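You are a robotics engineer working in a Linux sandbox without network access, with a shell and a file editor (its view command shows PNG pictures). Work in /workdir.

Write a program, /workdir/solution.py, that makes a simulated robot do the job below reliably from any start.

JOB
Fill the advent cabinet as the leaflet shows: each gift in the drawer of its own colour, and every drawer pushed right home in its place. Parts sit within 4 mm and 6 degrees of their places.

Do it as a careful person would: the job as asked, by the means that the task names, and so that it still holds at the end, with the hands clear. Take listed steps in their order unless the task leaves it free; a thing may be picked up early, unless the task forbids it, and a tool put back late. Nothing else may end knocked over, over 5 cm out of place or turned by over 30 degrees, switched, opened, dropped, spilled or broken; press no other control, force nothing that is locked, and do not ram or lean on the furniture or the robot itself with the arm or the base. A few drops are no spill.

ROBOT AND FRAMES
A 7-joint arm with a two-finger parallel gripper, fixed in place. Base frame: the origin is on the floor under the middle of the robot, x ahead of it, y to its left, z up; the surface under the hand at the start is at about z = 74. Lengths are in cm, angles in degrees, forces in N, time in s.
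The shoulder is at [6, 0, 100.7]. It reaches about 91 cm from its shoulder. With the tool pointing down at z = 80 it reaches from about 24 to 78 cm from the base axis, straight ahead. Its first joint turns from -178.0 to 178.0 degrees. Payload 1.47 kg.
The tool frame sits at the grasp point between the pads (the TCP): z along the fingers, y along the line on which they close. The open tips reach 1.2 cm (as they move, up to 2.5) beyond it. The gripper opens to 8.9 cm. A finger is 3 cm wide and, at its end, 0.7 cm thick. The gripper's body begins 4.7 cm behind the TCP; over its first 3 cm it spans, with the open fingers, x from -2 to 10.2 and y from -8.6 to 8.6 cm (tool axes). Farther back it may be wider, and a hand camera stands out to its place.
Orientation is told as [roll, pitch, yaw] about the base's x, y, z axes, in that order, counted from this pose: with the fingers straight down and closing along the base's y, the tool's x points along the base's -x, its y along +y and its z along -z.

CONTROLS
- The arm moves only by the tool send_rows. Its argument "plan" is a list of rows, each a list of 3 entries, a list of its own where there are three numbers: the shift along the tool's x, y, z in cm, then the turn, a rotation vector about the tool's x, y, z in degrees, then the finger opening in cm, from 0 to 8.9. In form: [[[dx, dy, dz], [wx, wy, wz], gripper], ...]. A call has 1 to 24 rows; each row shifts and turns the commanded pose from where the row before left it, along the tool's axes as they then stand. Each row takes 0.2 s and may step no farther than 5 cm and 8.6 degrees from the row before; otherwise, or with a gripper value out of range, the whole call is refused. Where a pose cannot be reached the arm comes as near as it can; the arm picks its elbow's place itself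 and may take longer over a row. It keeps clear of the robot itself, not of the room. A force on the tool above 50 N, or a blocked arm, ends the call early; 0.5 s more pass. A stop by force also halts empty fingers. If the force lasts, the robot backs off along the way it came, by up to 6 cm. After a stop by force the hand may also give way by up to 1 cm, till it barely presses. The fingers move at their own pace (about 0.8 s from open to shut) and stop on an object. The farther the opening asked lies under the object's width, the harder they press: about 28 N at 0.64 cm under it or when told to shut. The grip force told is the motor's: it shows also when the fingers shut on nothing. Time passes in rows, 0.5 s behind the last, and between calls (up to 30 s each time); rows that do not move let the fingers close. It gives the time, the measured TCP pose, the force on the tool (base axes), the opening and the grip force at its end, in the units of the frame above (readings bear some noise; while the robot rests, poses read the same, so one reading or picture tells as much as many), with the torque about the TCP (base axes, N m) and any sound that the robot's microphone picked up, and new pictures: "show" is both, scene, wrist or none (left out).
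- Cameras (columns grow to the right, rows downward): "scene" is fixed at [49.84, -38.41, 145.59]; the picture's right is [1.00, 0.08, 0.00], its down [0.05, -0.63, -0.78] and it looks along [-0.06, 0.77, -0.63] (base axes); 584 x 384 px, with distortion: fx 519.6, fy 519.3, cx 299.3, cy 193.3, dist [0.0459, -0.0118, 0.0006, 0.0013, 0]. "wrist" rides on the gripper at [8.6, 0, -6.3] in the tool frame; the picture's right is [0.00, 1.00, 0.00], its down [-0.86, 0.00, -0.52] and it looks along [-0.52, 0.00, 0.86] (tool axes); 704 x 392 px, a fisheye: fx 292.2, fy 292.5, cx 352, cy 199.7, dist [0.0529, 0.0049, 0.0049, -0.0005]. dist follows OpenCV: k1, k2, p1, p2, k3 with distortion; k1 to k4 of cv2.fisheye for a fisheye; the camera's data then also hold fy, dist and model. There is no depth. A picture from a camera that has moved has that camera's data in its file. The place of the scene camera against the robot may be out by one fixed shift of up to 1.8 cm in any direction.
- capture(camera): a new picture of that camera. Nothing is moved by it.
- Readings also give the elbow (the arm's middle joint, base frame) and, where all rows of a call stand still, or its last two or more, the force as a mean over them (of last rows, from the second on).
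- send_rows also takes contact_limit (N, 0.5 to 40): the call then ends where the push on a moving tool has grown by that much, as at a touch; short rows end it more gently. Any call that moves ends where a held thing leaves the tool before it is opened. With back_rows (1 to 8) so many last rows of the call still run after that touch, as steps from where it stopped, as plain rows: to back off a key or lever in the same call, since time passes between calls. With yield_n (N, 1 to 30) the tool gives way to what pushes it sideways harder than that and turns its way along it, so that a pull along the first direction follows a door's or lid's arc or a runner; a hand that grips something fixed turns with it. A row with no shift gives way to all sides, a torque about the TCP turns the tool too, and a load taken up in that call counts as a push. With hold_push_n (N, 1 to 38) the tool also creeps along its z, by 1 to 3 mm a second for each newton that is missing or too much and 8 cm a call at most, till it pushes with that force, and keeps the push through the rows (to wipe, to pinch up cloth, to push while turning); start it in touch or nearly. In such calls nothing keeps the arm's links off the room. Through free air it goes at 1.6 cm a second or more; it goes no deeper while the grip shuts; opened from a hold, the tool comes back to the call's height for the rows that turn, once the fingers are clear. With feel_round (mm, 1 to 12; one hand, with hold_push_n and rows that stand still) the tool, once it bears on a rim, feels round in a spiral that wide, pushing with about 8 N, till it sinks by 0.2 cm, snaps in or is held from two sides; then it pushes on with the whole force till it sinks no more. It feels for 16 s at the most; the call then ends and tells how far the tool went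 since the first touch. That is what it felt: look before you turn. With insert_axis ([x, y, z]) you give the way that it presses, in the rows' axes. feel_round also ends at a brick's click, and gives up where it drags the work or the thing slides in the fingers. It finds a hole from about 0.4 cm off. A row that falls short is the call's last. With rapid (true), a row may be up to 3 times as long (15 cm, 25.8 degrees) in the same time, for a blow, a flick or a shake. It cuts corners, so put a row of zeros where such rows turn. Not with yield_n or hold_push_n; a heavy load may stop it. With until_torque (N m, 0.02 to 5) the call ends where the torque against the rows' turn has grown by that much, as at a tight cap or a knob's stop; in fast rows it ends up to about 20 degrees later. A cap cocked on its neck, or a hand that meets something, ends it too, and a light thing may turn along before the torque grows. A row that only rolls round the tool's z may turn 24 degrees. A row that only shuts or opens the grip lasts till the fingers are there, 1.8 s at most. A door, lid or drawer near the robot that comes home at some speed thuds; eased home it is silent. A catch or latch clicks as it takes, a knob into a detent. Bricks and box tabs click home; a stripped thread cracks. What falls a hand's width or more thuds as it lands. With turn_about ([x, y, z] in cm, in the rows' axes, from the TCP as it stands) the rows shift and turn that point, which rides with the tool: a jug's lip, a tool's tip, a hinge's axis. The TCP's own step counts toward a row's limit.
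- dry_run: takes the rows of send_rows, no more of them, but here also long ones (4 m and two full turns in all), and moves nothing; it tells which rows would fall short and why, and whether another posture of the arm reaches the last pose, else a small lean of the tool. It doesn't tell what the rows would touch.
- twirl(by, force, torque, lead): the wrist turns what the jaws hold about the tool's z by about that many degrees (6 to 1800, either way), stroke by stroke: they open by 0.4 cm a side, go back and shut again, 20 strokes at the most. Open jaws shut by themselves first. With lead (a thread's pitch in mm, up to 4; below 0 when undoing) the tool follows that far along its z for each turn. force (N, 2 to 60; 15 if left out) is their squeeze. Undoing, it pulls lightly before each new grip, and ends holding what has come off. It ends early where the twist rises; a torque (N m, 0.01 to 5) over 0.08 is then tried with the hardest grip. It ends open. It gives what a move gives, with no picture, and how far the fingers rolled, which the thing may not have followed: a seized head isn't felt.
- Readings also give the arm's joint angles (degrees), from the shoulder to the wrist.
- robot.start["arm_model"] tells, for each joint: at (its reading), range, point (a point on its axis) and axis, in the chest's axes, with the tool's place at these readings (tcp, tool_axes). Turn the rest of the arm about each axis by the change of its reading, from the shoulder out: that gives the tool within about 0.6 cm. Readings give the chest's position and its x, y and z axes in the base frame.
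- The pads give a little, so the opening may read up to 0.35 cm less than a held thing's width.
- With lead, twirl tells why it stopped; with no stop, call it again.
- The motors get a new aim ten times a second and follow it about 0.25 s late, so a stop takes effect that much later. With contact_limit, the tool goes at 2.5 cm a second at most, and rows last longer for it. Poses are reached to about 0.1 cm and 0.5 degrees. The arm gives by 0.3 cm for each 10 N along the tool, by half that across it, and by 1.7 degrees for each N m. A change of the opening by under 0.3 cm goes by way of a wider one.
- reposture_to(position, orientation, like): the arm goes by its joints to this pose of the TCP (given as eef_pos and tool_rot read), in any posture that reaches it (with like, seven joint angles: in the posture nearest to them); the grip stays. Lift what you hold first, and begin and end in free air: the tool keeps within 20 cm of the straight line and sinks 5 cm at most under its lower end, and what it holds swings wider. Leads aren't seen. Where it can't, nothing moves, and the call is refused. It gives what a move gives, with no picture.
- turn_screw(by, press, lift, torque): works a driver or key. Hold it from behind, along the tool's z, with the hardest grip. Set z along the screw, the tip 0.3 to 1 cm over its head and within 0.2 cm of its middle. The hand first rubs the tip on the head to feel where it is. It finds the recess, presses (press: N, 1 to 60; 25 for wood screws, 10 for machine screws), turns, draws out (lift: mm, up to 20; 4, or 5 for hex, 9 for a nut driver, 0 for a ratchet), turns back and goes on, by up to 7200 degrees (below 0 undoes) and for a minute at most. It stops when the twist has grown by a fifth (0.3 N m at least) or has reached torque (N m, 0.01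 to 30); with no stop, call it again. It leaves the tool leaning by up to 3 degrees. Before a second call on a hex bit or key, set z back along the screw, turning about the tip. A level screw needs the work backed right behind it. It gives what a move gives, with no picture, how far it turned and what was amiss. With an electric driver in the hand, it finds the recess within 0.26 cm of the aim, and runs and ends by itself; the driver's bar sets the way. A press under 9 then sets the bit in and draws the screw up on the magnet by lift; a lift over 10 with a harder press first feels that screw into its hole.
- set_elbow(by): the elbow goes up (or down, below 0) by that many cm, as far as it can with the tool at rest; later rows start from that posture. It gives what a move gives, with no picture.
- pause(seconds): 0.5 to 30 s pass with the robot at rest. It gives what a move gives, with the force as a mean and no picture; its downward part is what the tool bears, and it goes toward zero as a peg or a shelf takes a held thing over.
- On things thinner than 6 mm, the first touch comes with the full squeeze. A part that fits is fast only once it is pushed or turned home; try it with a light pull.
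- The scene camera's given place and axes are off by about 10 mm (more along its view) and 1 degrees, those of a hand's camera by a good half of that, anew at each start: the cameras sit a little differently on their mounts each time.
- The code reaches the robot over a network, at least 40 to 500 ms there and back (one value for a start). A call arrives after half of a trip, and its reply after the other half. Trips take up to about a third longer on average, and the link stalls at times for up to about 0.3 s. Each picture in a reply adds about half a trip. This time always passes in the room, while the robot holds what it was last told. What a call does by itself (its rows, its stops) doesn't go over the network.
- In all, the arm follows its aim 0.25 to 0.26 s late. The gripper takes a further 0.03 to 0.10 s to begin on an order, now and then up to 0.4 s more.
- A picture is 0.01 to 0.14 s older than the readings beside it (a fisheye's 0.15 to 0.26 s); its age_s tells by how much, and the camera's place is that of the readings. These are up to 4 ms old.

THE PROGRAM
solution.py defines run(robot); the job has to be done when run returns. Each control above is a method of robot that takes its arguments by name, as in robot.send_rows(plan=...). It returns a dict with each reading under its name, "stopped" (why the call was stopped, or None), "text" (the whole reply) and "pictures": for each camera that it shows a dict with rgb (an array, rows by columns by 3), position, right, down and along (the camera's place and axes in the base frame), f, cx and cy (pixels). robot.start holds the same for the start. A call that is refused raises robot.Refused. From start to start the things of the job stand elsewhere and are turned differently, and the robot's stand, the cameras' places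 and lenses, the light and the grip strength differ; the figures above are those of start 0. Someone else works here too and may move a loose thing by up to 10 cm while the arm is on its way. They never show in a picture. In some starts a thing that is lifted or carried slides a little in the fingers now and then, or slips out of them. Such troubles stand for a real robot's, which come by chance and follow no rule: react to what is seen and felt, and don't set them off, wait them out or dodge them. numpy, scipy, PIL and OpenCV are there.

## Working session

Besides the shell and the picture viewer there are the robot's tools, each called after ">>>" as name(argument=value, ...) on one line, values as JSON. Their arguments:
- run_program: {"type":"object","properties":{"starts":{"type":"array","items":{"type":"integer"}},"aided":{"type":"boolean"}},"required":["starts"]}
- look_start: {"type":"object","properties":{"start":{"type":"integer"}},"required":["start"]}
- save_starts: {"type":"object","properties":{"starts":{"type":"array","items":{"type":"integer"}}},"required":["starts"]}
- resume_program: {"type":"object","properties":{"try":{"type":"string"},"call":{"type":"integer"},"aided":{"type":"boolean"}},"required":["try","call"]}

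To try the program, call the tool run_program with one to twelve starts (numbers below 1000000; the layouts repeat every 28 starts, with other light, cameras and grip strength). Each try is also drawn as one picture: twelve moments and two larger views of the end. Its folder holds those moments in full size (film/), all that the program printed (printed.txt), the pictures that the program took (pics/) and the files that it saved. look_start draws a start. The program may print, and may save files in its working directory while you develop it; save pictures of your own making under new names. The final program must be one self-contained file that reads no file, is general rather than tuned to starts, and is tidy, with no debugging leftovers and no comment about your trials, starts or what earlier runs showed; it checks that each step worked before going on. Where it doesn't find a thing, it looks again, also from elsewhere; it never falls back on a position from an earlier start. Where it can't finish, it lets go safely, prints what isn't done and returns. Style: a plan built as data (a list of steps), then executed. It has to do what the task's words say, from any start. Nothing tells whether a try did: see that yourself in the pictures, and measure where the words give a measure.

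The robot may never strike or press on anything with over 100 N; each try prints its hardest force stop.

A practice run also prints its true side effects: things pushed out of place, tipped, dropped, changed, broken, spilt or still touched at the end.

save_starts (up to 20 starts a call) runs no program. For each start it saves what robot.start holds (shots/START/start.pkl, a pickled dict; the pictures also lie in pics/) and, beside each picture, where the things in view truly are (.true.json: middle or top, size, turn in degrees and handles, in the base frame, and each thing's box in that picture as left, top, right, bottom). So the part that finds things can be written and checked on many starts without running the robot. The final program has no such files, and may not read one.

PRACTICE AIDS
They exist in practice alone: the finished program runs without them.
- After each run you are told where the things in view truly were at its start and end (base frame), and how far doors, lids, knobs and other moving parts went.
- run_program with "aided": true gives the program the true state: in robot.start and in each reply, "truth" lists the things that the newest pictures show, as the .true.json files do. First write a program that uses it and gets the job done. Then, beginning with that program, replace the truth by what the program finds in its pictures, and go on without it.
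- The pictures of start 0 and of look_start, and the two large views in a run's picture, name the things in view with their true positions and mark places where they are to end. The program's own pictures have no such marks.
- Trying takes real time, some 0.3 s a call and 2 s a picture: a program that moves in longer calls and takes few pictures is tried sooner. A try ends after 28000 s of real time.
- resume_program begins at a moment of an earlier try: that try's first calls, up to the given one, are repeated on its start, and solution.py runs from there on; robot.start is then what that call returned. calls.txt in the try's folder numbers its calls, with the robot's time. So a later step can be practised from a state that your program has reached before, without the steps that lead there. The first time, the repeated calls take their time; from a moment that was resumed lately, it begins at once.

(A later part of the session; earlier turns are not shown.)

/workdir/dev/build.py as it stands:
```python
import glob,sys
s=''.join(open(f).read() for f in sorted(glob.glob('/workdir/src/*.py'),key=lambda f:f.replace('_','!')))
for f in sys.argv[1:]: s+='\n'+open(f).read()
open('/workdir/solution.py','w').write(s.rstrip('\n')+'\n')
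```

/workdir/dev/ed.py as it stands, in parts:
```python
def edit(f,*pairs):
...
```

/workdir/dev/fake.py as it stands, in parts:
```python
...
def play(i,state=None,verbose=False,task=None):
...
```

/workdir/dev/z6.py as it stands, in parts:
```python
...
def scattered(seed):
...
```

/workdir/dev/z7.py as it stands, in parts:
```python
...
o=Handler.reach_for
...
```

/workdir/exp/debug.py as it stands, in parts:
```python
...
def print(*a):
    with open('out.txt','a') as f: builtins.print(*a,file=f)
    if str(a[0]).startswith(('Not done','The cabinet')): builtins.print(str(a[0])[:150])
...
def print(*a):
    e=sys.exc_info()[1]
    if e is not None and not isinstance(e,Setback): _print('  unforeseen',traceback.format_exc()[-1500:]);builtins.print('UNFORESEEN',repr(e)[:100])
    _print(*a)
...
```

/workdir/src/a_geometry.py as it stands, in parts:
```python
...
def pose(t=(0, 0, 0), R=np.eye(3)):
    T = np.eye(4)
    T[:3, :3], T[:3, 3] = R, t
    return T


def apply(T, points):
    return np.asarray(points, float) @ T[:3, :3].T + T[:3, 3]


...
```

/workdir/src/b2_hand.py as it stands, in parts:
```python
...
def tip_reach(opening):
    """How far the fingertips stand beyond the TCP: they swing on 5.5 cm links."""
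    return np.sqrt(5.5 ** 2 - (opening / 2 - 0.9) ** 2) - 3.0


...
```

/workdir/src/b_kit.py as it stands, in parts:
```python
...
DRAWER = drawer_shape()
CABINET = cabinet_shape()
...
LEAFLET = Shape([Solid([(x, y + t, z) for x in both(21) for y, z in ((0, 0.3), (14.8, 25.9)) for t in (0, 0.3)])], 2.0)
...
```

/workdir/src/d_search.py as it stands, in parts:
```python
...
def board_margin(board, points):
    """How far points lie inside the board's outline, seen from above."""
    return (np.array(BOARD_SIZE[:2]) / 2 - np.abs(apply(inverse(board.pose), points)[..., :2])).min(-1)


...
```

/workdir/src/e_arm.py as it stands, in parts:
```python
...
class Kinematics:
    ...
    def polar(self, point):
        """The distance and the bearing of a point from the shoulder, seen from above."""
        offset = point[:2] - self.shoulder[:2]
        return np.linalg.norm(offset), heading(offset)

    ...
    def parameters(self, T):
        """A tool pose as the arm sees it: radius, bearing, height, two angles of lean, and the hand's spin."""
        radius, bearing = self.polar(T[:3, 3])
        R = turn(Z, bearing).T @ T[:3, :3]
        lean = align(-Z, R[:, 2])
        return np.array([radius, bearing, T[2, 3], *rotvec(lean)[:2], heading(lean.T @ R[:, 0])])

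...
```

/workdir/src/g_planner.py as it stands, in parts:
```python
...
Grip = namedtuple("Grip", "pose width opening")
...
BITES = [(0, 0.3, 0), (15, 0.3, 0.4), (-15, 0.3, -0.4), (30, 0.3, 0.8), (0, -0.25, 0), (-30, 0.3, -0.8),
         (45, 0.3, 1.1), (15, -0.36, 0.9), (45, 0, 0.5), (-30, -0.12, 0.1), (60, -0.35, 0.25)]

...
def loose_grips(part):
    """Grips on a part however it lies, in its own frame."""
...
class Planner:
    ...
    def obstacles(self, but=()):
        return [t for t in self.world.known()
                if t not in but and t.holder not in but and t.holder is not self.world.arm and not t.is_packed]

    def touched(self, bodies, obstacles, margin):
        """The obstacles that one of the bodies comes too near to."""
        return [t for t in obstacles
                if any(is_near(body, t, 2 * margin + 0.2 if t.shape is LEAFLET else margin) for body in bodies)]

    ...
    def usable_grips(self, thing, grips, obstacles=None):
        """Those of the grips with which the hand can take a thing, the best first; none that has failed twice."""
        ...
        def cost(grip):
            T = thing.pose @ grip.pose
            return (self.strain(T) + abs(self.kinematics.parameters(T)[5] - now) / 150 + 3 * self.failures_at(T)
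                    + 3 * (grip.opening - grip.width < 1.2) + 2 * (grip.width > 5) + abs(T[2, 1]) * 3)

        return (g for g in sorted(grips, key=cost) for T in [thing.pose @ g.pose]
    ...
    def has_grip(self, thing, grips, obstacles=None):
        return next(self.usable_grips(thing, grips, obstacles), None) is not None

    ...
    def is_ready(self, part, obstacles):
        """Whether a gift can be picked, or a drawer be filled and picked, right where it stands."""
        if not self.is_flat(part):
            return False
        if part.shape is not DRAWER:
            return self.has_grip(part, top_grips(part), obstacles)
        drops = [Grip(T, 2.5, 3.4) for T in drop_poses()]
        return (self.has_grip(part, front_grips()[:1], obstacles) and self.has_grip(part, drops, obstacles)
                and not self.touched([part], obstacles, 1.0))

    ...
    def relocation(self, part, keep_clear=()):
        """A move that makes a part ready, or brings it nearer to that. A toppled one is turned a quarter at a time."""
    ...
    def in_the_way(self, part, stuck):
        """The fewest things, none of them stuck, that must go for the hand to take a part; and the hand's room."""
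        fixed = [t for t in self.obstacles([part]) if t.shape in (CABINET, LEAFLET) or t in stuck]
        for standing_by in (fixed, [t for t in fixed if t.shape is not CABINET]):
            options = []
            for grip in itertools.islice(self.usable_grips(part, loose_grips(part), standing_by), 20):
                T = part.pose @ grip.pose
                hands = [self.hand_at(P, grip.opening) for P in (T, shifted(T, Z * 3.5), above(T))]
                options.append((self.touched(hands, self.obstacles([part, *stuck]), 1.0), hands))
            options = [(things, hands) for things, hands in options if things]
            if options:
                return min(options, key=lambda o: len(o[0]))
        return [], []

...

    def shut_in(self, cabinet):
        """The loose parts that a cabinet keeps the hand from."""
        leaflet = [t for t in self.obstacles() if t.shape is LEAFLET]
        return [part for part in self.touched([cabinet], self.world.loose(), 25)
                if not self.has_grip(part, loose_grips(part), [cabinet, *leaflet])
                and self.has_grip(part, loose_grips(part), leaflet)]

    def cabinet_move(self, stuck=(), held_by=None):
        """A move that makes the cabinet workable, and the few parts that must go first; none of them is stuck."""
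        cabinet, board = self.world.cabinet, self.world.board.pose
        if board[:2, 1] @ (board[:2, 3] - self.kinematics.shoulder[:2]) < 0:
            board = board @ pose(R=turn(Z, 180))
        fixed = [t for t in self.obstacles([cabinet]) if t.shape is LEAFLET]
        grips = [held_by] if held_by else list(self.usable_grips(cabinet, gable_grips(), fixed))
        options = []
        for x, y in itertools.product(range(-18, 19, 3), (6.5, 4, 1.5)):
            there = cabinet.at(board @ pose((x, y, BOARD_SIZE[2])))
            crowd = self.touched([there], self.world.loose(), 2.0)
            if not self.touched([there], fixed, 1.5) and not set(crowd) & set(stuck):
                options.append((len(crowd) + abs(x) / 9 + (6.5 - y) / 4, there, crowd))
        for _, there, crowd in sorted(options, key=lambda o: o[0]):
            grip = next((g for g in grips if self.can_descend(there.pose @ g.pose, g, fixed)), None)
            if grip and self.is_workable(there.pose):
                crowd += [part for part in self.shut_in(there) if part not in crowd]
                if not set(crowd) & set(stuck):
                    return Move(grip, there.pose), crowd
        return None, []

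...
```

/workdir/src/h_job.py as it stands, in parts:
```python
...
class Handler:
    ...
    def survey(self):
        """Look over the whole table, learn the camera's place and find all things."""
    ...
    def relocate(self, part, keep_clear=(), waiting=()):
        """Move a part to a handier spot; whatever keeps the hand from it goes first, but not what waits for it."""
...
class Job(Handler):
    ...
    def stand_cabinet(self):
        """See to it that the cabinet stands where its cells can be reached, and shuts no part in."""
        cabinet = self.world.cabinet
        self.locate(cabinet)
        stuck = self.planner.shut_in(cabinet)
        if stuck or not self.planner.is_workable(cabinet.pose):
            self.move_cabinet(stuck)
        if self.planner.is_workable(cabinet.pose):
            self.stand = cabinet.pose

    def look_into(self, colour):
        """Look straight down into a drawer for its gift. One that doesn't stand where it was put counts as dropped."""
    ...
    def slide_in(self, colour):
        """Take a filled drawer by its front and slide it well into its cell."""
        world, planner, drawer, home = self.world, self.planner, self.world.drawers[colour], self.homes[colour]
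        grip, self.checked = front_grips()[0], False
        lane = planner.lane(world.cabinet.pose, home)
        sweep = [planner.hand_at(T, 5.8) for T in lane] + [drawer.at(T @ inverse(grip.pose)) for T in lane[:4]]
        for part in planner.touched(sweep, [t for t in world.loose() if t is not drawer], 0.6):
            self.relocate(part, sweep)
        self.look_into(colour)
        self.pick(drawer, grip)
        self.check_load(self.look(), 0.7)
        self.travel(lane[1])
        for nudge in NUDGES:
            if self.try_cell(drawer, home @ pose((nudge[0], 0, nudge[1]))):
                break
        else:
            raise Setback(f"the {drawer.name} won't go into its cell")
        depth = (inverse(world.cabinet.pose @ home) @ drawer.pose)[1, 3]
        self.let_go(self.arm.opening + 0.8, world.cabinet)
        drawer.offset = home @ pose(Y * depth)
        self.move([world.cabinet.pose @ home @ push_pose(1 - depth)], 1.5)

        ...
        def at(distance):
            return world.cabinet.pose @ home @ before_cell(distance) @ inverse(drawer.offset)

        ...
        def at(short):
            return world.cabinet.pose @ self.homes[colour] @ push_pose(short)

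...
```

```bash
cd /workdir; sed -n 300,385p src/h_job.py; cat src/f_world.py; cat dev/ed.py dev/z6.py
```

```text
            for other in things:
                if other is self.world.cabinet:
                    self.move_cabinet([*waiting, part])
                elif other.colour and other.holder is None:
                    self.relocate(other, [*keep_clear, *hands], [*waiting, part])
        self.carry(part, lambda: self.planner.relocation(part, keep_clear))

    def make_ready(self, part):
        for _ in range(6):
            self.locate(part)
            if self.planner.is_ready(part, self.planner.obstacles([part])):
                return
            self.relocate(part)
        raise Setback(f"the {part.name} won't stand where it can be used")

    def move_cabinet(self, stuck):
        """Lift the cabinet by its gable and stand it on the board, facing the robot and clear of the stuck parts."""
        cabinet = self.world.cabinet
        move, crowd = self.planner.cabinet_move(stuck)
        if move is None:
            raise Setback("there is no spot for the cabinet")
        room = Thing("room", CABINET_ROOM, T=move.target)
        for part in crowd:
            self.relocate(part, [room], stuck)
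        self.carry(cabinet, lambda: move)
        self.see_cabinet()

    def see_cabinet(self):
        """Look at the cabinet's front from a little way off."""
        cabinet = self.world.cabinet
        self.travel_to_one_of([cabinet.pose @ pose((0, -back, z), hand(90, pitch))
                               for back, z, pitch in ((9, 19, 45), (8, 19, 30), (6, 20, 15))], WIDE_OPEN)
        self.world.follow_cabinet(self.look())
        if cabinet.pose is None:
            raise Setback("the cabinet is no longer where it was")

    def put_load_down(self):
        """Leave what is held at a free spot, the same way up."""
        load, planner = self.load, self.planner
        grip = self.grip._replace(pose=inverse(load.offset))
        if load is self.world.cabinet:
            move, _ = planner.cabinet_move(self.world.loose(), grip)
        else:
            move = (planner.move_to_spot(load, upward_axis(load), planner.is_ready, held_by=grip)
                    or planner.move_to_spot(load, upward_axis(load), anywhere, held_by=grip))
        if move is None:
            raise Setback(f"there is no spot for the {load.name}")
        self.set_down(move.target, wary=False)

    def regroup(self):
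        """After a setback: put down what is held, look round the hand's place, and find what is missing."""
        world = self.world
        if world.board.pose is None:
            return
        if self.aim is not None:
            self.planner.failures.append(self.aim)
            self.aim = None
        if self.load:
            view = world.picture()
            world.review(view)
            if self.load.shape is DRAWER:
                world.follow_load(self.load, view)
            self.put_load_down()
        for view in self.views_from(self.lookouts_over(self.arm.pose[:3, 3])[:1]):
            world.review(view)
            for part in world.missing():
                if part.colour:
                    world.find(part, [view])
        self.search()

    def withdraw(self):
        """Let go of anything still held, on whatever lies below, and lift the hand clear."""
        if self.load:
            self.load.put(self.load.pose, self.arm)
            self.arm.follow([shifted(self.arm.pose, Z * (TABLE_Z - self.load.bottom))], 0.4, contact_limit=8)
            self.let_go(self.arm.opening + 1)
            self.arm.follow([above(self.arm.pose)], 2)
        self.arm.follow([above(self.arm.pose, max(2, 98 - self.arm.pose[2, 3]))], 0.5, contact_limit=8)


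# ---------------------------------------------------------------- the steps of the job

class Job(Handler):
    """Each step has an action, and a test of whether it is done."""

    def __init__(self, robot):
# ---------------------------------------------------------------- what is where

class World:
    """The things on the table, as far as the pictures have shown them. A thing without a pose is missing."""

    def __init__(self, arm):
        self.arm, self.camera = arm, Camera()
        self.table = Thing("table", TABLE, T=pose(Z * TABLE_Z))
        self.board, self.leaflet = Thing("board", BOARD), Thing("leaflet", LEAFLET)
        self.cabinet = Thing("cabinet", CABINET)
        self.drawers = {c: Thing(f"{c} drawer", DRAWER, c) for c, _, _, _ in LEAFLET_STEPS}
        self.gifts = {c: Thing(f"{c} gift", shape, c) for c, shape, _, _ in LEAFLET_STEPS}
        self.parts = [*self.drawers.values(), *self.gifts.values()]
        self.things = [self.board, self.cabinet, self.leaflet, *self.parts]

    def known(self):
        """The things found, but for the board that lies under them."""
        return [t for t in self.things[1:] if t.pose is not None]

    def besides(self, thing):
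        """The things found, but for this one and what it holds."""
        return [t for t in self.known() if t is not thing and t.holder is not thing and not t.is_packed]

    def missing(self):
        return [t for t in self.things if t.offset is None]

    def loose(self):
        return [t for t in self.parts if t.holder is None and t.pose is not None]

    def picture(self):
        self.arm.rest(show="wrist")
        return View(self.arm.reading["pictures"]["wrist"], self.camera, self.arm.pose, self.arm.opening)

    def calibrate(self, things, views, reaches):
        """Learn the camera's place from things that are known to stand flat."""
        fit(things, views, self.known(), reaches, [FLAT] * len(things), self.camera)
        for view in views:
            view.mask_fingers()

    def find(self, thing, views):
        """Search the views for a thing; it gets a pose only if they show it well."""
        others = self.besides(thing)
        if thing is self.board:
            poses = likely_poses(BOARD, views, [], TABLE_Z, range(0, 180, 3), 1)
            score, T = best_fit(thing, poses, views, [], FLAT)
            found = score > 0.25
        elif thing is self.leaflet:
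            facing = heading(self.board.place) - 90 + np.arange(-60, 61, 3)
            poses = likely_poses(LEAFLET, views, [t for t in others if t is self.cabinet], TABLE_Z, facing, 3)
            score, T = best_fit(thing, poses, views, others, FLAT)
            found = score > 0.4
        elif thing is self.cabinet:
            poses = likely_poses(CABINET, views, [], BOARD_Z, range(0, 360, 3), 2)
            poses += [T @ pose(Y * (PLINTH[1] - 2 * PLINTH_LIP), turn(Z, 180)) for T in poses]
            score, T = best_fit(thing, poses, views, others, ANY_WAY)
            found = score > 0.68
        else:
            return self.find_part(thing, views)
        thing.pose = T if found else None
        return found

    def find_part(self, part, views):
        """Work out how a loose part lies: where its colour shows best or, on less evidence, where it was."""
        others, options = self.besides(part), []
        blob, fill = find_blob(part, views, others)
        places = [blob] if fill > (0.4 if part.shape is DRAWER else 0.08) else []
        if part.pose is not None and not (places and np.linalg.norm(blob - part.place[:2]) < 0.5):
            places.append(part.place)
        for place in places:
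            guess = part.at(pose((*place[:2], BOARD_Z + 1)))
            remoteness = {v: np.linalg.norm(v.eye - guess.place) / (overlap(guess, [v], others).seen + 1e-3) for v in views}
            best = sorted(views, key=remoteness.get)[:4]
            score, T = find_rest(part, place, best, others, self.board)
            is_new = part.pose is None or np.linalg.norm(T[:3, 3] - part.place) > 2.5
            boxed = any(t.shape is DRAWER and DRAWER.hull.distance(apply(inverse(t.pose), T[:3, 3])) < -0.5 for t in others)
            # A patch of its colour beyond the table's edge can pass for the part, and vanishes as the hand comes near.
            mirage = is_new and sum(np.linalg.norm(T[:3, 3] - lost) < 2.5 for lost in part.lost_at) > 1
            shows = score > 0.4 + 0.1 * is_new and overlap(part.at(T), best, others).seen > 0.5 + 0.25 * is_new
            if shows and not boxed and not mirage:
                options.append((score - 0.1 * is_new, T, best))
        if options:
            _, T, best = max(options, key=lambda o: o[0])
            orient = {DRAWER: orient_drawer, REEL: orient_gift, PARCEL: orient_gift}.get(part.shape)
            part.put(orient(part.at(T), best, others, part.pose) if orient else T)
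        return bool(options)

    def review(self, view):
        """Search a view for the parts that it doesn't show as expected; those that aren't in it are missing."""
        for part in self.loose():
            if np.linalg.norm(part.place - view.eye) < 45 and not part.is_base_up:
                cover, _, _, seen = overlap(part, [view], self.besides(part))
                if seen > 0.8 and cover < (0.5 if part.shape is DRAWER else 0.25):
                    if not self.find(part, [view]) and cover < 0.15:
                        part.lose()

    def follow_cabinet(self, view):
        """Correct the cabinet's place from a near view; it is missing if the view doesn't show it there."""
        cabinet = self.cabinet
        fit([cabinet], [view], self.known(), [14, 8, 5, 3, 3], [FLAT])
        if edge_support(cabinet, [view], self.known(), tolerance=2) < 0.55:
            cabinet.lose()

    def follow_load(self, load, view):
        """Find how a held part sits in the fingers. Gives how far it has slid, and by what angle it has turned."""
        before, closing, others = load.pose, self.arm.pose[:3, 1], self.besides(load)
        ray = unit(load.place - view.eye)
        twists = [[*closing, 0, 0, 0], [*np.cross(closing, ray), 0, 0, 0]]
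        if load.shape is DRAWER:
            twists += [[*ray, 0, 0, 0], [0, 0, 0, *closing]]

        def fitted(sunk):
            part = load.at(shifted(before, -Z * sunk))
            fit([part], [view], others, [16, 10], [np.transpose(twists[:2])])
            fit([part], [view], others, [8, 5, 3, 3], [np.transpose(twists)])
            if apart(part.pose, before)[1] < 6:
                # Seen from above, so small a turn can't be told from rounded edges.
                part.pose = pose(part.place, before[:3, :3])
                fit([part], [view], others, [4, 3], [np.transpose(twists[:3])])
            return likeness(part, [view], others) + 0.03 * (sunk == 0), part.pose

        load.pose = max(map(fitted, (0, 1, 2) if load.shape is DRAWER else (0,)), key=lambda o: o[0])[1]
        return np.linalg.norm(np.cross(load.place - before[:3, 3], closing)), apart(load.pose, before)[1]

    def follow_gift(self, colour, view):
        """Find a gift in its drawer. Gives False if the view doesn't show it upright there."""
        gift, drawer = self.gifts[colour], self.drawers[colour]
        T, score = find_seat(gift, drawer, view)
        stands = score > 0.65 and top_mark(gift.shape, drawer.pose @ T @ pose(Z * gift.shape.high[2]), view) >= 0
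        if stands:
            gift.put(drawer.pose @ T, drawer)
        return stands

    def follow_drawer(self, drawer, view):
        """Find how far out of its cell a drawer stands. Gives False if the view doesn't show it there."""
        along = np.r_[self.cabinet.pose[:3, 1], 0, 0, 0][:, None]
        fit([drawer], [view], self.besides(drawer), [14, 8, 4, 3], [along])
        return overlap(drawer, [view], self.besides(drawer)).cover > 0.5


def edit(f,*pairs):
    p='/workdir/src/'+f if '/' not in f else f
    s=open(p).read()
    for a,b in zip(pairs[::2],pairs[1::2]):
        if isinstance(a,tuple):
            assert s.count(a[0])==1,(f,a[0],s.count(a[0]))
            i=s.index(a[0]);j=s.index(a[1],i+1) if a[1] else len(s);s=s[:i]+b+s[j:]
        else:
            assert s.count(a)==1,(f,a,s.count(a));s=s.replace(a,b)
    open(p,'w').write(s)
from fake import *
def scattered(seed):
    i=seed%28;S=pickle.load(open(f'/workdir/dev/state{i}.pkl','rb'));rng=np.random.default_rng(seed)
    N={n:Thing(n,SHAPES[n],n.split()[0] if ' ' in n else None,T) for n,T in S.items()}
    for n,t in N.items():
        if ' ' not in n: continue
        old=t.pose;R0_=levelled(t)
        for _ in range(30):
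            p=old[:3,3]+np.r_[rng.uniform(-4,4,2),0];m=board_margin(N['board'],p);r=np.hypot(p[0]-6,p[1])
            t.put(standing(t.shape,p,turn(Z,rng.uniform(0,360))@R0_,BOARD_Z if m>0 else TABLE_Z))
            if -t.shape.radius<m<0 and (t.shape is DRAWER or m>-.6 or rng.random()<.5): lean_on(N['board'],t)
            if 27<r<82 and not any(is_near(t,o,.6 if o.colour else 1.5 if o.name=='cabinet' else 6) for o in N.values() if o is not t and o.name!='board'): break
        else: t.put(old)
    return {n:t.pose for n,t in N.items()}
if __name__=='__main__':
    for s in eval(sys.argv[1]): print('seed',s,end=' ');play(s%28,scattered(s))
```

```bash
cd /workdir; cat dev/fake.py; cat dev/x1.py | head -80
```

```text
"""Kinematic stand-in: the world model is the truth; tests reach, grips, routes and the plan's logic."""
from lib import *
import traceback
class Fake:
    class Refused(Exception): pass
    def __init__(s,i):
        s.start=pickle.load(open(f'/workdir/shots/{i}/start.pkl','rb'));s.K=Kinematics(s.start);s.T=toolof(s.start);s.q=np.array(s.start['joint angles'],float)
        s.op=8.9;s.t=0;s.calls=0;s.pics=0;s.job=None;s.worst=[];s.H=Counter()
    def reading(s,stopped=None):
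        s.calls+=1;s.t+=0.8
        return {'t':s.t,'eef_pos':s.T[:3,3],'tool_rot':Rotation.from_matrix(s.T[:3,:3]@R0).as_euler('xyz',degrees=True),'opening':s.op,'joint angles':s.q.copy(),'stopped':stopped,'wrist_force':[0,0,-6 if s.job and s.job.load is s.job.world.cabinet else 0]}
    def ik(s):
        q=s.K.solve(s.T,s.q)
        if q is None: q=s.K.posture(s.T)
        if q is None: s.worst.append(s.K.parameters(s.T).round())
        else: s.q=q
    def send_rows(s,plan,show=None,contact_limit=None,hold_push_n=None):
        assert 1<=len(plan)<=24
        for d,w,g in plan:
            assert np.linalg.norm(d)<=5 and np.linalg.norm(w)<=8.6
            if s.job and s.job.load and s.job.load.colour:
                L=s.job.load;s.H[min(3,int((L.bottom-BOARD_Z)//5))]+=1;s.H['edge']+=board_margin(s.job.world.board,L.place)<3
            s.T=s.T@pose(d,from_rotvec(w));s.t+=max(.2,np.linalg.norm(d)/2.5 if contact_limit else 0);s.ik()
        if g==0: s.op=s.job.width
        else: s.op=g
        return s.reading()
    def reposture_to(s,position,orientation,like):
        s.q=np.array(like);s.T=pose(position,Rotation.from_euler('xyz',orientation,degrees=True).as_matrix()@R0);s.t+=1.5;s.rep=getattr(s,'rep',0)+1;return s.reading()
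def play(i,state=None,verbose=False,task=None):
    R=Fake(i);S=state or pickle.load(open(f'/workdir/dev/state{i}.pkl','rb'));picks=[];ev=[]
    class J(Job):
        def __init__(s,r):
            super().__init__(r);r.job=s;w=s.world
            def pic(): r.pics+=1;s.arm.rest();return None
            w.picture=pic;w.review=lambda v:None;w.find=lambda t,v:t.pose is not None;w.calibrate=lambda*a:None
            w.follow_cabinet=lambda v:None;w.follow_load=lambda l,v:(0,0);w.follow_drawer=lambda d,v:True;w.follow_gift=lambda c,v:w.gifts[c].is_packed
        def pick(s,t,g):
            s.width=g.width;picks.append(t.name)
            if verbose: print('   pick',t.name,s.kinematics.parameters(t.pose@g.pose).round(),'t %.0f'%R.t)
            super().pick(t,g)
        def travel(s,goal,opening=None):
            try: super().travel(goal,opening)
            except Setback:
                K=s.kinematics;P=s.planner;ob=P.obstacles([s.load] if s.load else []);op=s.grip.width if s.load else opening
                m='      noway %s -> %s load %s post %s touch %s %s'%(K.parameters(s.arm.pose).round(),K.parameters(goal).round(),s.load and s.load.name,K.posture(goal),[t.name for t in P.touched([P.hand_at(goal,max(op,s.arm.opening))],ob,.1)],[f.name for f in traceback.extract_stack()[-4:-1]])
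                if not said: print(m);said.append(m)
                raise
        def reach_for(s,t,choose):
            try: return super().reach_for(t,choose)
            except Setback as e:
                if not said and 'gripped' in str(e):
                    P=s.planner;said.append(1)
                    print('      nogrip',t.name,np.round(s.kinematics.polar(t.place)),'z %.1f tilt %.0f margin %.1f'%(t.place[2],t.tilt,board_margin(s.world.board,t.place)),'leaf',apply(inverse(s.world.leaflet.pose),t.place),'cab',apply(inverse(s.world.cabinet.pose),t.place),[len(list(P.usable_grips(t,loose_grips(t),ob))) for ob in ([],[s.world.leaflet],[s.world.cabinet],None)])
                raise
    said=[]
    def survey(s):
        f=s.lookout(*LOOKOUTS[0]);s.arm.reposture(f,s.kinematics.posture(f))
        for v in s.views_from(LOOKOUTS): pass
        for t in s.world.things: t.pose=S[t.name]
    G=globals();import lib
    oj,os_=lib.Job,lib.Job.survey;lib.Job.survey=survey
    lib.Job=J;lib.print=lambda m:(ev.append(m),verbose and print(m))
    t0=time.process_time()
    try:
        if task: return task(J(R),picks,R)
        lib.run(R)
    except Exception: traceback.print_exc()
    finally: lib.Job=oj;oj.survey=os_
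    extra=Counter(picks);extra.subtract({n:1 for n in SHAPES if ' ' in n})
    print(i,ev[-1][:150],'| t %.0f calls %d pics %d rep %d cpu %.0f'%(R.t,R.calls,R.pics,getattr(R,'rep',0),time.process_time()-t0),'H',[int(R.H[k]) for k in (0,1,2,3,'edge')],'short',len(R.worst),R.worst[:1],'extra',sum(v for v in extra.values() if v>0),dict(Counter(e.strip() for e in ev if e[0]==' ')),flush=True)
    return R
if __name__=='__main__':
    for i in eval(sys.argv[1]): play(i,verbose=len(sys.argv)>2)
from fake import *
import lib
ONLY=None
def task_for(i,cases):
    def task(j,picks,R):
        w=j.world;j.survey()
        try: j.stand_cabinet()
        except Setback as e: print('cab',e)
        snap={t:t.pose.copy() for t in w.things};T0,q0=R.T.copy(),R.q.copy()
        rng=np.random.default_rng(i);out=[]
        for n in range(cases):
            for t,T in snap.items(): t.put(T.copy())
            j.load=None;j.planner.failures.clear();R.T,R.q=T0.copy(),q0.copy();j.arm.set_grip(8.9)
            c=['red','green','yellow','blue'][(n+i)%4];part=w.drawers[c] if n%5==4 else w.gifts[c]
            up=[-Z,Y,-Z,-Y][rng.integers(4)] if part.shape is not DRAWER else [-Z,X,-Y,-X][rng.integers(4)]
            for _ in range(200):
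                p=apply(w.board.pose,(rng.uniform(-26,26),rng.uniform(-12,12),0))
                part.put(standing(part.shape,p,turn(Z,rng.uniform(0,360))@align(up,Z),BOARD_Z))
                if 30<j.kinematics.polar(p)[0]<70 and not j.planner.touched([part],j.planner.obstacles([part]),0.3): break
            if ONLY is not None:
                if n==ONLY[0]: return ONLY[1](j,part)
                continue
            del picks[:];t0=time.process_time();res='FAIL';errs=[]
            for k in range(3):
                try:
                    if k: j.regroup()
                    j.make_ready(part);res='ok%d'%k;break
                except Setback as e: errs.append(str(e)[-22:])
            out.append('%s%s:%s/%d/%d/%.0fs%s'%(c[0],'D' if part.shape is DRAWER else '',res,picks.count(part.name),len(picks),time.process_time()-t0,(' up%s %s %s'%(up.astype(int),np.round(j.kinematics.polar(p)),errs[:1])) if res!='ok0' else ''))
        print(i,' '.join(out),flush=True)
    return task
if __name__=='__main__':
    for i in eval(sys.argv[1]): play(i,task=task_for(i,int(sys.argv[2])))
```

```bash
cd /workdir; cp -r src bak/src9; cd dev; cat > /tmp/e1.py <<'EOF'
import sys; sys.path.insert(0,'/workdir/dev')
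from ed import edit
edit('g_planner.py',
 ('    def shut_in(self, cabinet):','    def cabinet_move('),
'''    def shut_in(self, thing, T):
        """The loose parts that the cabinet or one of its drawers would keep the hand from, at this pose."""
        there, loose = thing.at(T), [t for t in self.world.loose() if t is not thing]
        fixed = self.obstacles([thing, *loose])
        return [part for part in self.touched([there], loose, 2 * thing.shape.radius)
                if not self.has_grip(part, loose_grips(part), [there, *fixed])
                and self.has_grip(part, loose_grips(part), fixed)]

''',
 'self.shut_in(there) if','self.shut_in(cabinet, there.pose) if',
 'Grip(T, 2.5, 3.4)','Grip(T, 2.7, 3.7)',
 '''(45, 0.3, 1.1), (15, -0.36, 0.9), (45, 0, 0.5), (-30, -0.12, 0.1), (60, -0.35, 0.25)]''',
 '''(45, 0.3, 1.1), (15, -0.36, 0.9), (30, -0.5, 1.0), (45, 0, 0.5), (-30, -0.12, 0.1), (60, -0.35, 0.25)]''',
 '''                    + 3 * (grip.opening - grip.width < 1.2) + 2 * (grip.width > 5) + abs(T[2, 1]) * 3)''',
 '''                    + 3 * (grip.opening - grip.width < 1.2) + 2 * (grip.width > 5) + abs(T[2, 1]) * 3
                    + apply(T, Z * tip_reach(grip.width))[2])''',
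 '''        fixed = [t for t in self.obstacles([part]) if t.shape in (CABINET, LEAFLET) or t in stuck]
        for standing_by in (fixed, [t for t in fixed if t.shape is not CABINET]):''',
 '''        movable = [part, *(t for t in self.world.loose() if t not in stuck)]
        for standing_by in (self.obstacles(movable), self.obstacles([*movable, self.world.cabinet])):''',
 '''                options.append((self.touched(hands, self.obstacles([part, *stuck]), 1.0), hands))''',
 '''                things = self.touched(hands, self.obstacles([part, *stuck]), 1.0)
                options.append((list(dict.fromkeys(t.holder or t for t in things)), hands))''')
edit('h_job.py',
 'self.planner.shut_in(cabinet)','self.planner.shut_in(cabinet, cabinet.pose)',
 'elif other.colour and other.holder is None:','elif other.colour:',
 '''            self.relocate(part, sweep)
        self.look_into(colour)''','''            self.relocate(part, sweep)
        for part in planner.shut_in(drawer, world.cabinet.pose @ home):
            self.relocate(part, sweep)
        self.look_into(colour)''')
EOF
python /tmp/e1.py; cat lib.py; grep -n "radius" ../src/a_geometry.py ../src/b_kit.py | head; OMP_NUM_THREADS=1 python -c "
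from lib import *
print(CABINET.radius,DRAWER.radius)"; OMP_NUM_THREADS=1 timeout 400 python -u z6.py '[3,39,47,30]'
```

```text
import glob,pickle,sys,time
exec(''.join(open(f).read() for f in sorted(glob.glob('/workdir/src/*.py'),key=lambda f:f.replace('_','!'))))
from mont import mont
R0=np.diag([-1.,1.,-1.])
def toolof(r): return pose(r['eef_pos'],Rotation.from_euler('xyz',r['tool_rot'],degrees=True).as_matrix()@R0)
SS=[0,1,3,4,5,6,7,8,9,10,11,12]
def load(i):
    d=pickle.load(open(f'/workdir/runs/007_start{i}/log.pkl','rb'));cam=Camera()
    V=[View(l['pic'],cam,toolof(l),8.9) for l in d['log']]
    return cam,V,d['truth'],[l['tag'] for l in d['log']]
def load2(run='005'):
    L=pickle.load(open(f'/workdir/runs/{run}_start2/log.pkl','rb'));cam=Camera()
    return cam,[View(l['pictures']['wrist'],cam,toolof(l),l['opening']) for l in L],{t['name']:t for l in L for t in l['truth']}
def true_thing(t):
    n=t['name'];R=turn(Z,t['yaw']);c=np.array(t['centre'])
    if 'drawer' in n: return Thing(n,DRAWER,n.split()[0],pose(c+R@Y*KNOB_LENGTH/2,R))
    if n=='advent cabinet': return Thing(n,CABINET,None,pose(c+R@[0,-3.8,-8.55],R))
    if 'board' in n: return Thing(n,BOARD,None,pose([c[0],c[1],74],R))
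    for k,s in dict(reel=REEL,pot=POT,cube=CUBE,parcel=PARCEL).items():
        if k in n: return Thing(n,s,n.split()[0],pose(c,R))
def overlay(view,things,centre=None,r=None,sc=2,others=(),pts=None):
    im=np.clip(view.rgb[:,:,::-1]*255,0,255).astype(np.uint8);im[(view.clear<0.5)]//=2
    x0=y0=0
    if centre is not None:
        u=view.project(np.array(centre,float));rx,ry=r if isinstance(r,tuple) else (r,r);x0,y0=int(u[0]-rx),int(u[1]-ry)
        im=cv2.warpAffine(im,np.array([[1.,0,-x0],[0,1,-y0]]),(2*rx,2*ry))
    im=cv2.resize(im,None,fx=sc,fy=sc,interpolation=cv2.INTER_CUBIC)
    def dot(P,col):
        for u in view.project(P): cv2.circle(im,(int((u[0]-x0+.5)*sc),int((u[1]-y0+.5)*sc)),1,col,-1)
    for t in things:
        for kind,col in ((OUTLINE,(255,255,255)),(TRIM,(255,0,0)),(CREASES,(0,255,255)))[:3 if t.colour else 1]:
            if kind==TRIM and all(s.painted for s in t.shape.solids): continue
            dot(visible_edges(t,view,[o for o in others if o.name!=t.name],kind)[0],col)
    if pts is not None: dot(pts,(0,0,255))
    return im
np.set_printoptions(precision=2,suppress=True,linewidth=160)
def logs(run):
    out=[]
    with open(f'/workdir/runs/{run}/log.pkl','rb') as f:
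        while True:
            try: out.append(pickle.load(f))
            except EOFError: return out
NOMINAL=pose((8.62,0,-6.32),from_rotvec((-24.48,-24.46,87.62)))
def view_of(l,cam=None):
    if cam is None:
        cam=Camera();cam.gain=l['gain'];cam.mount=l.get('mount')
        if cam.mount is None: cam.mount=NOMINAL@l['error']@pose((-.24,-.09,.03),from_rotvec((.05,.06,.05)))
    return View(dict(l['pic'],rgb=cv2.imdecode(l['pic']['rgb'],1)),cam,l['tool'],l['opening'])
SHAPES={'board':BOARD,'cabinet':CABINET,'leaflet':LEAFLET,**{f'{c} drawer':DRAWER for c,*_ in LEAFLET_STEPS},**{f'{c} gift':s for c,s,*_ in LEAFLET_STEPS}}
def state_of(l): return {n:Thing(n,SHAPES[n],n.split()[0] if ' ' in n else None,T) for n,(T,h) in l['state'].items() if T is not None}
def tname(n): return 'cabinet' if 'cabinet' in n else n if 'drawer' in n else n.split()[0]+' gift'
def truth_of(l): return {tname(t['name']):t for t in l['truth'] or [] if t['size'][0]<25}
def world_of(l):
    w=World(None);w.camera=view_of(l).camera;N={t.name:t for t in w.things}
    for n,(T,h) in l['state'].items(): N[n].put(T)
    for n,(T,h) in l['state'].items():
        if h and h!='arm' and T is not None: N[n].put(T,N[h])
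    w.N=N;return w
def planner_of(l,i=0):
    w=world_of(l);st=pickle.load(open(f'/workdir/shots/{i%28}/start.pkl','rb'));K=Kinematics(st)
    w.arm=type('A',(),dict(pose=l['tool'],opening=l['opening']))();return w,K,Planner(K,w)
../src/a_geometry.py:147:        self.radius = np.linalg.norm(self.corners, axis=1).max()
../src/a_geometry.py:170:    if np.linalg.norm(first.place - second.place) < first.shape.radius + second.shape.radius + margin:
18.15543995611233 4.795841141024483
seed 3 3 The cabinet is filled. | t 995 calls 471 pics 86 rep 2 cpu 15 H [989, 186, 24, 0, 175] short 0 [] extra 12 {}
seed 39 11 The cabinet is filled. | t 954 calls 453 pics 82 rep 1 cpu 13 H [990, 204, 4, 24, 133] short 0 [] extra 11 {}
seed 47 19 The cabinet is filled. | t 893 calls 430 pics 84 rep 1 cpu 11 H [890, 205, 32, 0, 238] short 0 [] extra 9 {}
seed 30       noway [ 51.  61.  80.  16. -42.  20.] -> [ 48.  68.  82. -45.  -5. -83.] load yellow gift post [ 85.79  23.33  -0.57 118.95 -52.15  61.23 136.64] touch [] ['relocate', 'carry', 'set_down']
2 The cabinet is filled. | t 926 calls 449 pics 90 rep 1 cpu 22 H [925, 187, 8, 0, 166] short 0 [] extra 10 {'there is no free way': 5}
```

```bash
cd /workdir/dev; (OMP_NUM_THREADS=1 timeout 570 python -u fake.py 'range(28)' > /tmp/f1.txt 2>&1 &) ; OMP_NUM_THREADS=1 timeout 560 python -u z6.py 'range(56,90)' > /tmp/f2.txt 2>&1; cut -c1-170 /tmp/f1.txt; grep -c filled /tmp/f2.txt; grep -v "{}$" /tmp/f2.txt | cut -c1-260
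```

```text
0 The cabinet is filled. | t 968 calls 453 pics 82 rep 2 cpu 17 H [883, 222, 93, 0, 166] short 0 [] extra 11 {}
1 The cabinet is filled. | t 886 calls 421 pics 83 rep 2 cpu 11 H [875, 281, 32, 0, 280] short 0 [] extra 7 {}
2 The cabinet is filled. | t 875 calls 423 pics 82 rep 1 cpu 15 H [840, 181, 53, 0, 125] short 0 [] extra 8 {}
3 The cabinet is filled. | t 974 calls 469 pics 85 rep 1 cpu 14 H [925, 212, 46, 0, 119] short 0 [] extra 13 {}
4 The cabinet is filled. | t 844 calls 416 pics 82 rep 1 cpu 12 H [773, 165, 24, 0, 163] short 0 [] extra 8 {}
5 The cabinet is filled. | t 866 calls 420 pics 81 rep 1 cpu 11 H [859, 174, 12, 0, 174] short 0 [] extra 8 {}
6 The cabinet is filled. | t 988 calls 473 pics 88 rep 2 cpu 15 H [951, 225, 40, 7, 256] short 0 [] extra 12 {}
7 The cabinet is filled. | t 902 calls 424 pics 80 rep 2 cpu 13 H [835, 236, 150, 12, 185] short 0 [] extra 8 {}
8 The cabinet is filled. | t 913 calls 436 pics 81 rep 2 cpu 11 H [815, 278, 0, 0, 156] short 0 [] extra 9 {}
9 The cabinet is filled. | t 820 calls 400 pics 79 rep 3 cpu 11 H [809, 194, 12, 0, 164] short 0 [] extra 6 {}
10 The cabinet is filled. | t 862 calls 413 pics 79 rep 2 cpu 10 H [811, 242, 64, 0, 175] short 0 [] extra 8 {}
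11 The cabinet is filled. | t 907 calls 442 pics 82 rep 1 cpu 11 H [907, 166, 3, 0, 152] short 0 [] extra 11 {}
12 The cabinet is filled. | t 1009 calls 483 pics 87 rep 1 cpu 16 H [1021, 203, 10, 0, 183] short 0 [] extra 14 {}
13 The cabinet is filled. | t 960 calls 456 pics 83 rep 1 cpu 14 H [1036, 172, 0, 0, 159] short 0 [] extra 12 {}
14 The cabinet is filled. | t 882 calls 425 pics 84 rep 1 cpu 11 H [854, 267, 8, 0, 179] short 0 [] extra 8 {}
15 The cabinet is filled. | t 900 calls 437 pics 82 rep 1 cpu 18 H [827, 260, 0, 0, 153] short 0 [] extra 10 {}
16 The cabinet is filled. | t 1041 calls 496 pics 86 rep 2 cpu 14 H [964, 220, 20, 0, 135] short 0 [] extra 15 {}
17 The cabinet is filled. | t 917 calls 443 pics 83 rep 1 cpu 15 H [855, 182, 82, 0, 136] short 0 [] extra 10 {}
18 The cabinet is filled. | t 922 calls 432 pics 83 rep 3 cpu 12 H [934, 253, 81, 0, 334] short 0 [] extra 8 {}
19 The cabinet is filled. | t 898 calls 434 pics 83 rep 2 cpu 11 H [908, 190, 22, 0, 183] short 0 [] extra 9 {}
20 The cabinet is filled. | t 921 calls 440 pics 82 rep 2 cpu 12 H [920, 268, 0, 0, 105] short 0 [] extra 10 {}
21 The cabinet is filled. | t 905 calls 443 pics 85 rep 2 cpu 15 H [841, 157, 66, 0, 176] short 0 [] extra 10 {}
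22 The cabinet is filled. | t 910 calls 437 pics 83 rep 3 cpu 10 H [897, 179, 48, 0, 182] short 0 [] extra 9 {}
23 The cabinet is filled. | t 965 calls 460 pics 88 rep 1 cpu 14 H [923, 162, 141, 11, 294] short 0 [] extra 11 {}
24 The cabinet is filled. | t 987 calls 465 pics 85 rep 2 cpu 17 H [991, 233, 0, 19, 192] short 0 [] extra 12 {}
25 The cabinet is filled. | t 872 calls 414 pics 80 rep 1 cpu 13 H [882, 230, 0, 0, 160] short 0 [] extra 8 {}
26 The cabinet is filled. | t 847 calls 407 pics 77 rep 1 cpu 12 H [849, 207, 24, 0, 165] short 0 [] extra 8 {}
27 The cabinet is filled. | t 841 calls 410 pics 79 rep 1 cpu 10 H [881, 155, 0, 0, 136] short 0 [] extra 8 {}
33
seed 75       nogrip pink gift [30. 56.] z 75.4 tilt 24 margin -1.2 leaf [-20.29 -38.69   1.36] cab [ 10.58 -22.3    0.44] [4, 4, 4, 0]
19 Not done: put the yellow gift into its drawer; centre the yellow gift; slide the yellow drawer into its cell; push the yellow drawer home; put the pin | t 1038 calls 527 pics 142 rep 3 cpu 64 H [785, 197, 0, 0, 152] short 0 [] extra 9 {"the pink gift can't 
```

```bash
cd /workdir/dev; cat z7.py; cat > /tmp/z8.py <<'EOF'
import sys; sys.path.insert(0,'/workdir/dev')
from z6 import *
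s=int(sys.argv[1])
def task(j,picks,R):
    j.survey();w=j.world;P=j.planner
    for n in sys.argv[2:]:
        t=w.gifts[n]
        print(n,np.round(j.kinematics.polar(t.place)),t.place,'tilt',t.tilt,'m',board_margin(w.board,t.place),[(o.name,np.round(o.place-t.place,1)) for o in P.touched([t],P.obstacles([t]),5)])
        print('  free grips',[(j.kinematics.parameters(t.pose@g.pose)[3:].round(),g.opening) for g in P.usable_grips(t,loose_grips(t),[])][:8])
        print('  in way',[o.name for o in P.in_the_way(t,[])[0]], P.relocation(t) is not None)
play(s%28,scattered(s),task=task)
EOF
OMP_NUM_THREADS=1 timeout 200 python -u /tmp/z8.py 75 pink yellow; tail -1 /tmp/f2.txt >/dev/null; grep "Not done" /tmp/f2.txt | cut -c200-500
```

```text
from z6 import *
import lib
o=Handler.reach_for
def rf(s,t,choose):
    try: return o(s,t,choose)
    except Setback:
        P=s.planner;print([f.name for f in traceback.extract_stack()[-8:-1]],t.name,'load',s.load and s.load.name,'flat',P.is_flat(t),'ready',P.is_ready(t,P.obstacles([t])),'reloc',P.relocation(t) is not None,t.tilt,t.place,[x.name for x in s.world.loose()],len(P.failures),s.world.cabinet.place);sys.exit()
Handler.reach_for=rf
play(47%28,scattered(47))
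pink [30. 56.] [22.58 24.61 75.36] tilt 23.999999999756437 m -1.1607906153509475 [('green drawer', array([9.6, 2.2, 1.3])), ('yellow gift', array([ 3.8, -2.5,  0.2])), ('orange gift', array([4.8, 6.2, 0.4]))]
  free grips [(array([  4.,  -1., -20.]), np.float64(4.1)), (array([ 13.,  27., -18.]), np.float64(4.1)), (array([  4.,  -1., -20.]), np.float64(3.3)), (array([ 13.,  27., -18.]), np.float64(3.3))]
  in way ['yellow gift'] False
yellow [30. 47.] [26.33 22.14 75.55] tilt 41.999999999560124 m -0.2539016542078869 [('green drawer', array([5.8, 4.7, 1.2])), ('pink gift', array([-3.8,  2.5, -0.2]))]
  free grips [(array([ 0., -0., -2.]), np.float64(4.2)), (array([ 0., -0., -2.]), np.float64(4.2)), (array([ 0., -0., -2.]), np.float64(3.4)), (array([ 0., -0., -2.]), np.float64(3.4))]
  in way ['pink gift'] False
85, 197, 0, 0, 152] short 0 [] extra 9 {"the pink gift can't be gripped as it lies": 12, "the yellow gift can't be gripped as it lies": 12}
```

```bash
cd /workdir; cat exp/debug.py | head -70; python dev/build.py; python dev/unused.py; python dev/build.py exp/debug.py; df -h /workdir | tail -1
```

```text
import pickle, time, sys, traceback, builtins
np.set_printoptions(precision=2,suppress=True,linewidth=200)
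def print(*a):
    with open('out.txt','a') as f: builtins.print(*a,file=f)
    if str(a[0]).startswith(('Not done','The cabinet')): builtins.print(str(a[0])[:150])
_LOG=[];_T0=time.time();_J=[None]
def _wrap(cls,name,after):
    f=getattr(cls,name)
    def g(self,*a,**k):
        r=f(self,*a,**k)
        try: after(self,r,*a,**k)
        except Exception as e: print('    DEBUG ERROR',name,repr(e))
        return r
    setattr(cls,name,g)
def _state(w): return {t.name:(None if t.pose is None else t.pose.copy(),getattr(t.holder,'name','arm') if t.holder else None) for t in w.things}
def _pic(w,v):
    r=w.arm.reading;p=dict(r['pictures']['wrist']);p['rgb']=cv2.imencode('.png',p['rgb'])[1]
    fr=[f.name for f in traceback.extract_stack()[-7:-2] if f.name!='g']
    _LOG.append(dict(tag='>'.join(fr[-3:]),pic=p,tool=w.arm.pose,opening=r['opening'],truth=r.get('truth'),state=_state(w),mount=w.camera.mount.copy(),gain=w.camera.gain,t=r['t']))
    with open('log.pkl','ab') as f: pickle.dump(_LOG.pop(),f)
    _N[0]+=1
_N=[-1];_C=[0]
_wrap(World,'picture',_pic)
def D(*a): print(f'    [{_N[0]} c{_C[0]}]',*a)
def _note(arm,r,reading):
    _C[0]+=reading is not arm.robot.start
    odd=[k for k in reading if k.startswith('out of') or 'sound' in k or 'heard' in k]
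    q=np.array(reading['joint angles'])
    if reading['stopped'] or odd: D('t%.0f'%reading['t'],(reading['stopped'] or '').replace('the force on the tool changed by as much as was asked','touch').replace('stopped in ','').split(';')[0][:90],[(k[:12],str(reading[k])[:80]) for k in odd] or '','F',np.array(reading['wrist_force']),'q',q.round() if odd else '',traceback.extract_stack()[-6].name)
    with open('calls.pkl','ab') as f: pickle.dump({'by':[f.name for f in traceback.extract_stack()[:-2] if f.name!='g'][-7:],'wall':time.time(),'cpu':time.process_time(),**{k:v for k,v in reading.items() if k not in('pictures','text','arm_model')}},f)
_wrap(Arm,'note',_note)
def _find(w,r,t,views):
    if len(views)<5 and r and t.colour:
        o=w.besides(t);c=overlap(t,views,o)
        if c[0]<0.8 or t.tilt>1: D('find',t.name,t.place,'tilt %.0f'%t.tilt,np.array(c))
    elif not r: D('NOT FOUND',t.name,len(views))
_wrap(World,'find',_find)
_wrap(World,'follow_load',lambda w,r,l,v:D('load',l.name,'%.2f %.1f'%r,l.offset[:3,3]))
_fc=World.follow_cabinet
def _follow(w,v):
    b=w.cabinet.pose;_fc(w,v)
    if w.cabinet.pose is not None:
        d=inverse(b)@w.cabinet.pose;D('cab',d[:2,3],'%.2f'%heading(d[:3,0]),'sup %.2f'%edge_support(w.cabinet,[v],w.known(),tolerance=2))
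World.follow_cabinet=_follow
_fs=find_seat
def find_seat(g,d,v):
    T,s=_fs(g,d,v);D('seat',g.name,T[:2,3],'%.0f sc %.2f'%(heading(T[:3,0]),s));return T,s
_wrap(World,'follow_drawer',lambda w,r,d,v:D('home',d.name,r,'%.2f'%(d.offset[1,3]-cell(0,0)[1,3]),'%.2f'%overlap(d,[v],w.besides(d))[0]))
_wrap(Handler,'pick',lambda h,r,t,g:D('picked',t.name,'op',h.arm.opening,'of %.2f'%g.width,h.kinematics.parameters(t.pose@g.pose).round()))
_wrap(Handler,'set_down',lambda h,r,T,**k:D('set down',T[:3,3]))
_wrap(Job,'try_cell',lambda h,r,d,home:D('cell',r,np.array(h.arm.reading['wrist_force'])@h.world.cabinet.pose[:3,:3],'q',np.round(h.arm.reading['joint angles'])))
_wrap(Arm,'reposture',lambda a,r,T,q:D('reposture'))
def _dump(h,r): pickle.dump((_state(h.world),h.world.camera.mount),open('survey.pkl','wb'))
_wrap(Handler,'survey',_dump)
_wrap(Handler,'survey',lambda h,r:D('cam',h.world.camera.mount[:3,3],rotvec(h.world.camera.mount[:3,:3]),'missing',[t.name for t in h.world.missing()],'odd',[(t.name,round(t.tilt)) for t in h.world.known() if t.tilt>1]))
_print=print
def print(*a):
    e=sys.exc_info()[1]
    if e is not None and not isinstance(e,Setback): _print('  unforeseen',traceback.format_exc()[-1500:]);builtins.print('UNFORESEEN',repr(e)[:100])
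    _print(*a)
_run=run
def run(robot):
    _run(robot);D('real %.0f cpu %.0f'%(time.time()-_T0,time.process_time()))
def run
2338
/dev/vda        252G  4.2G   77G   6% /
```

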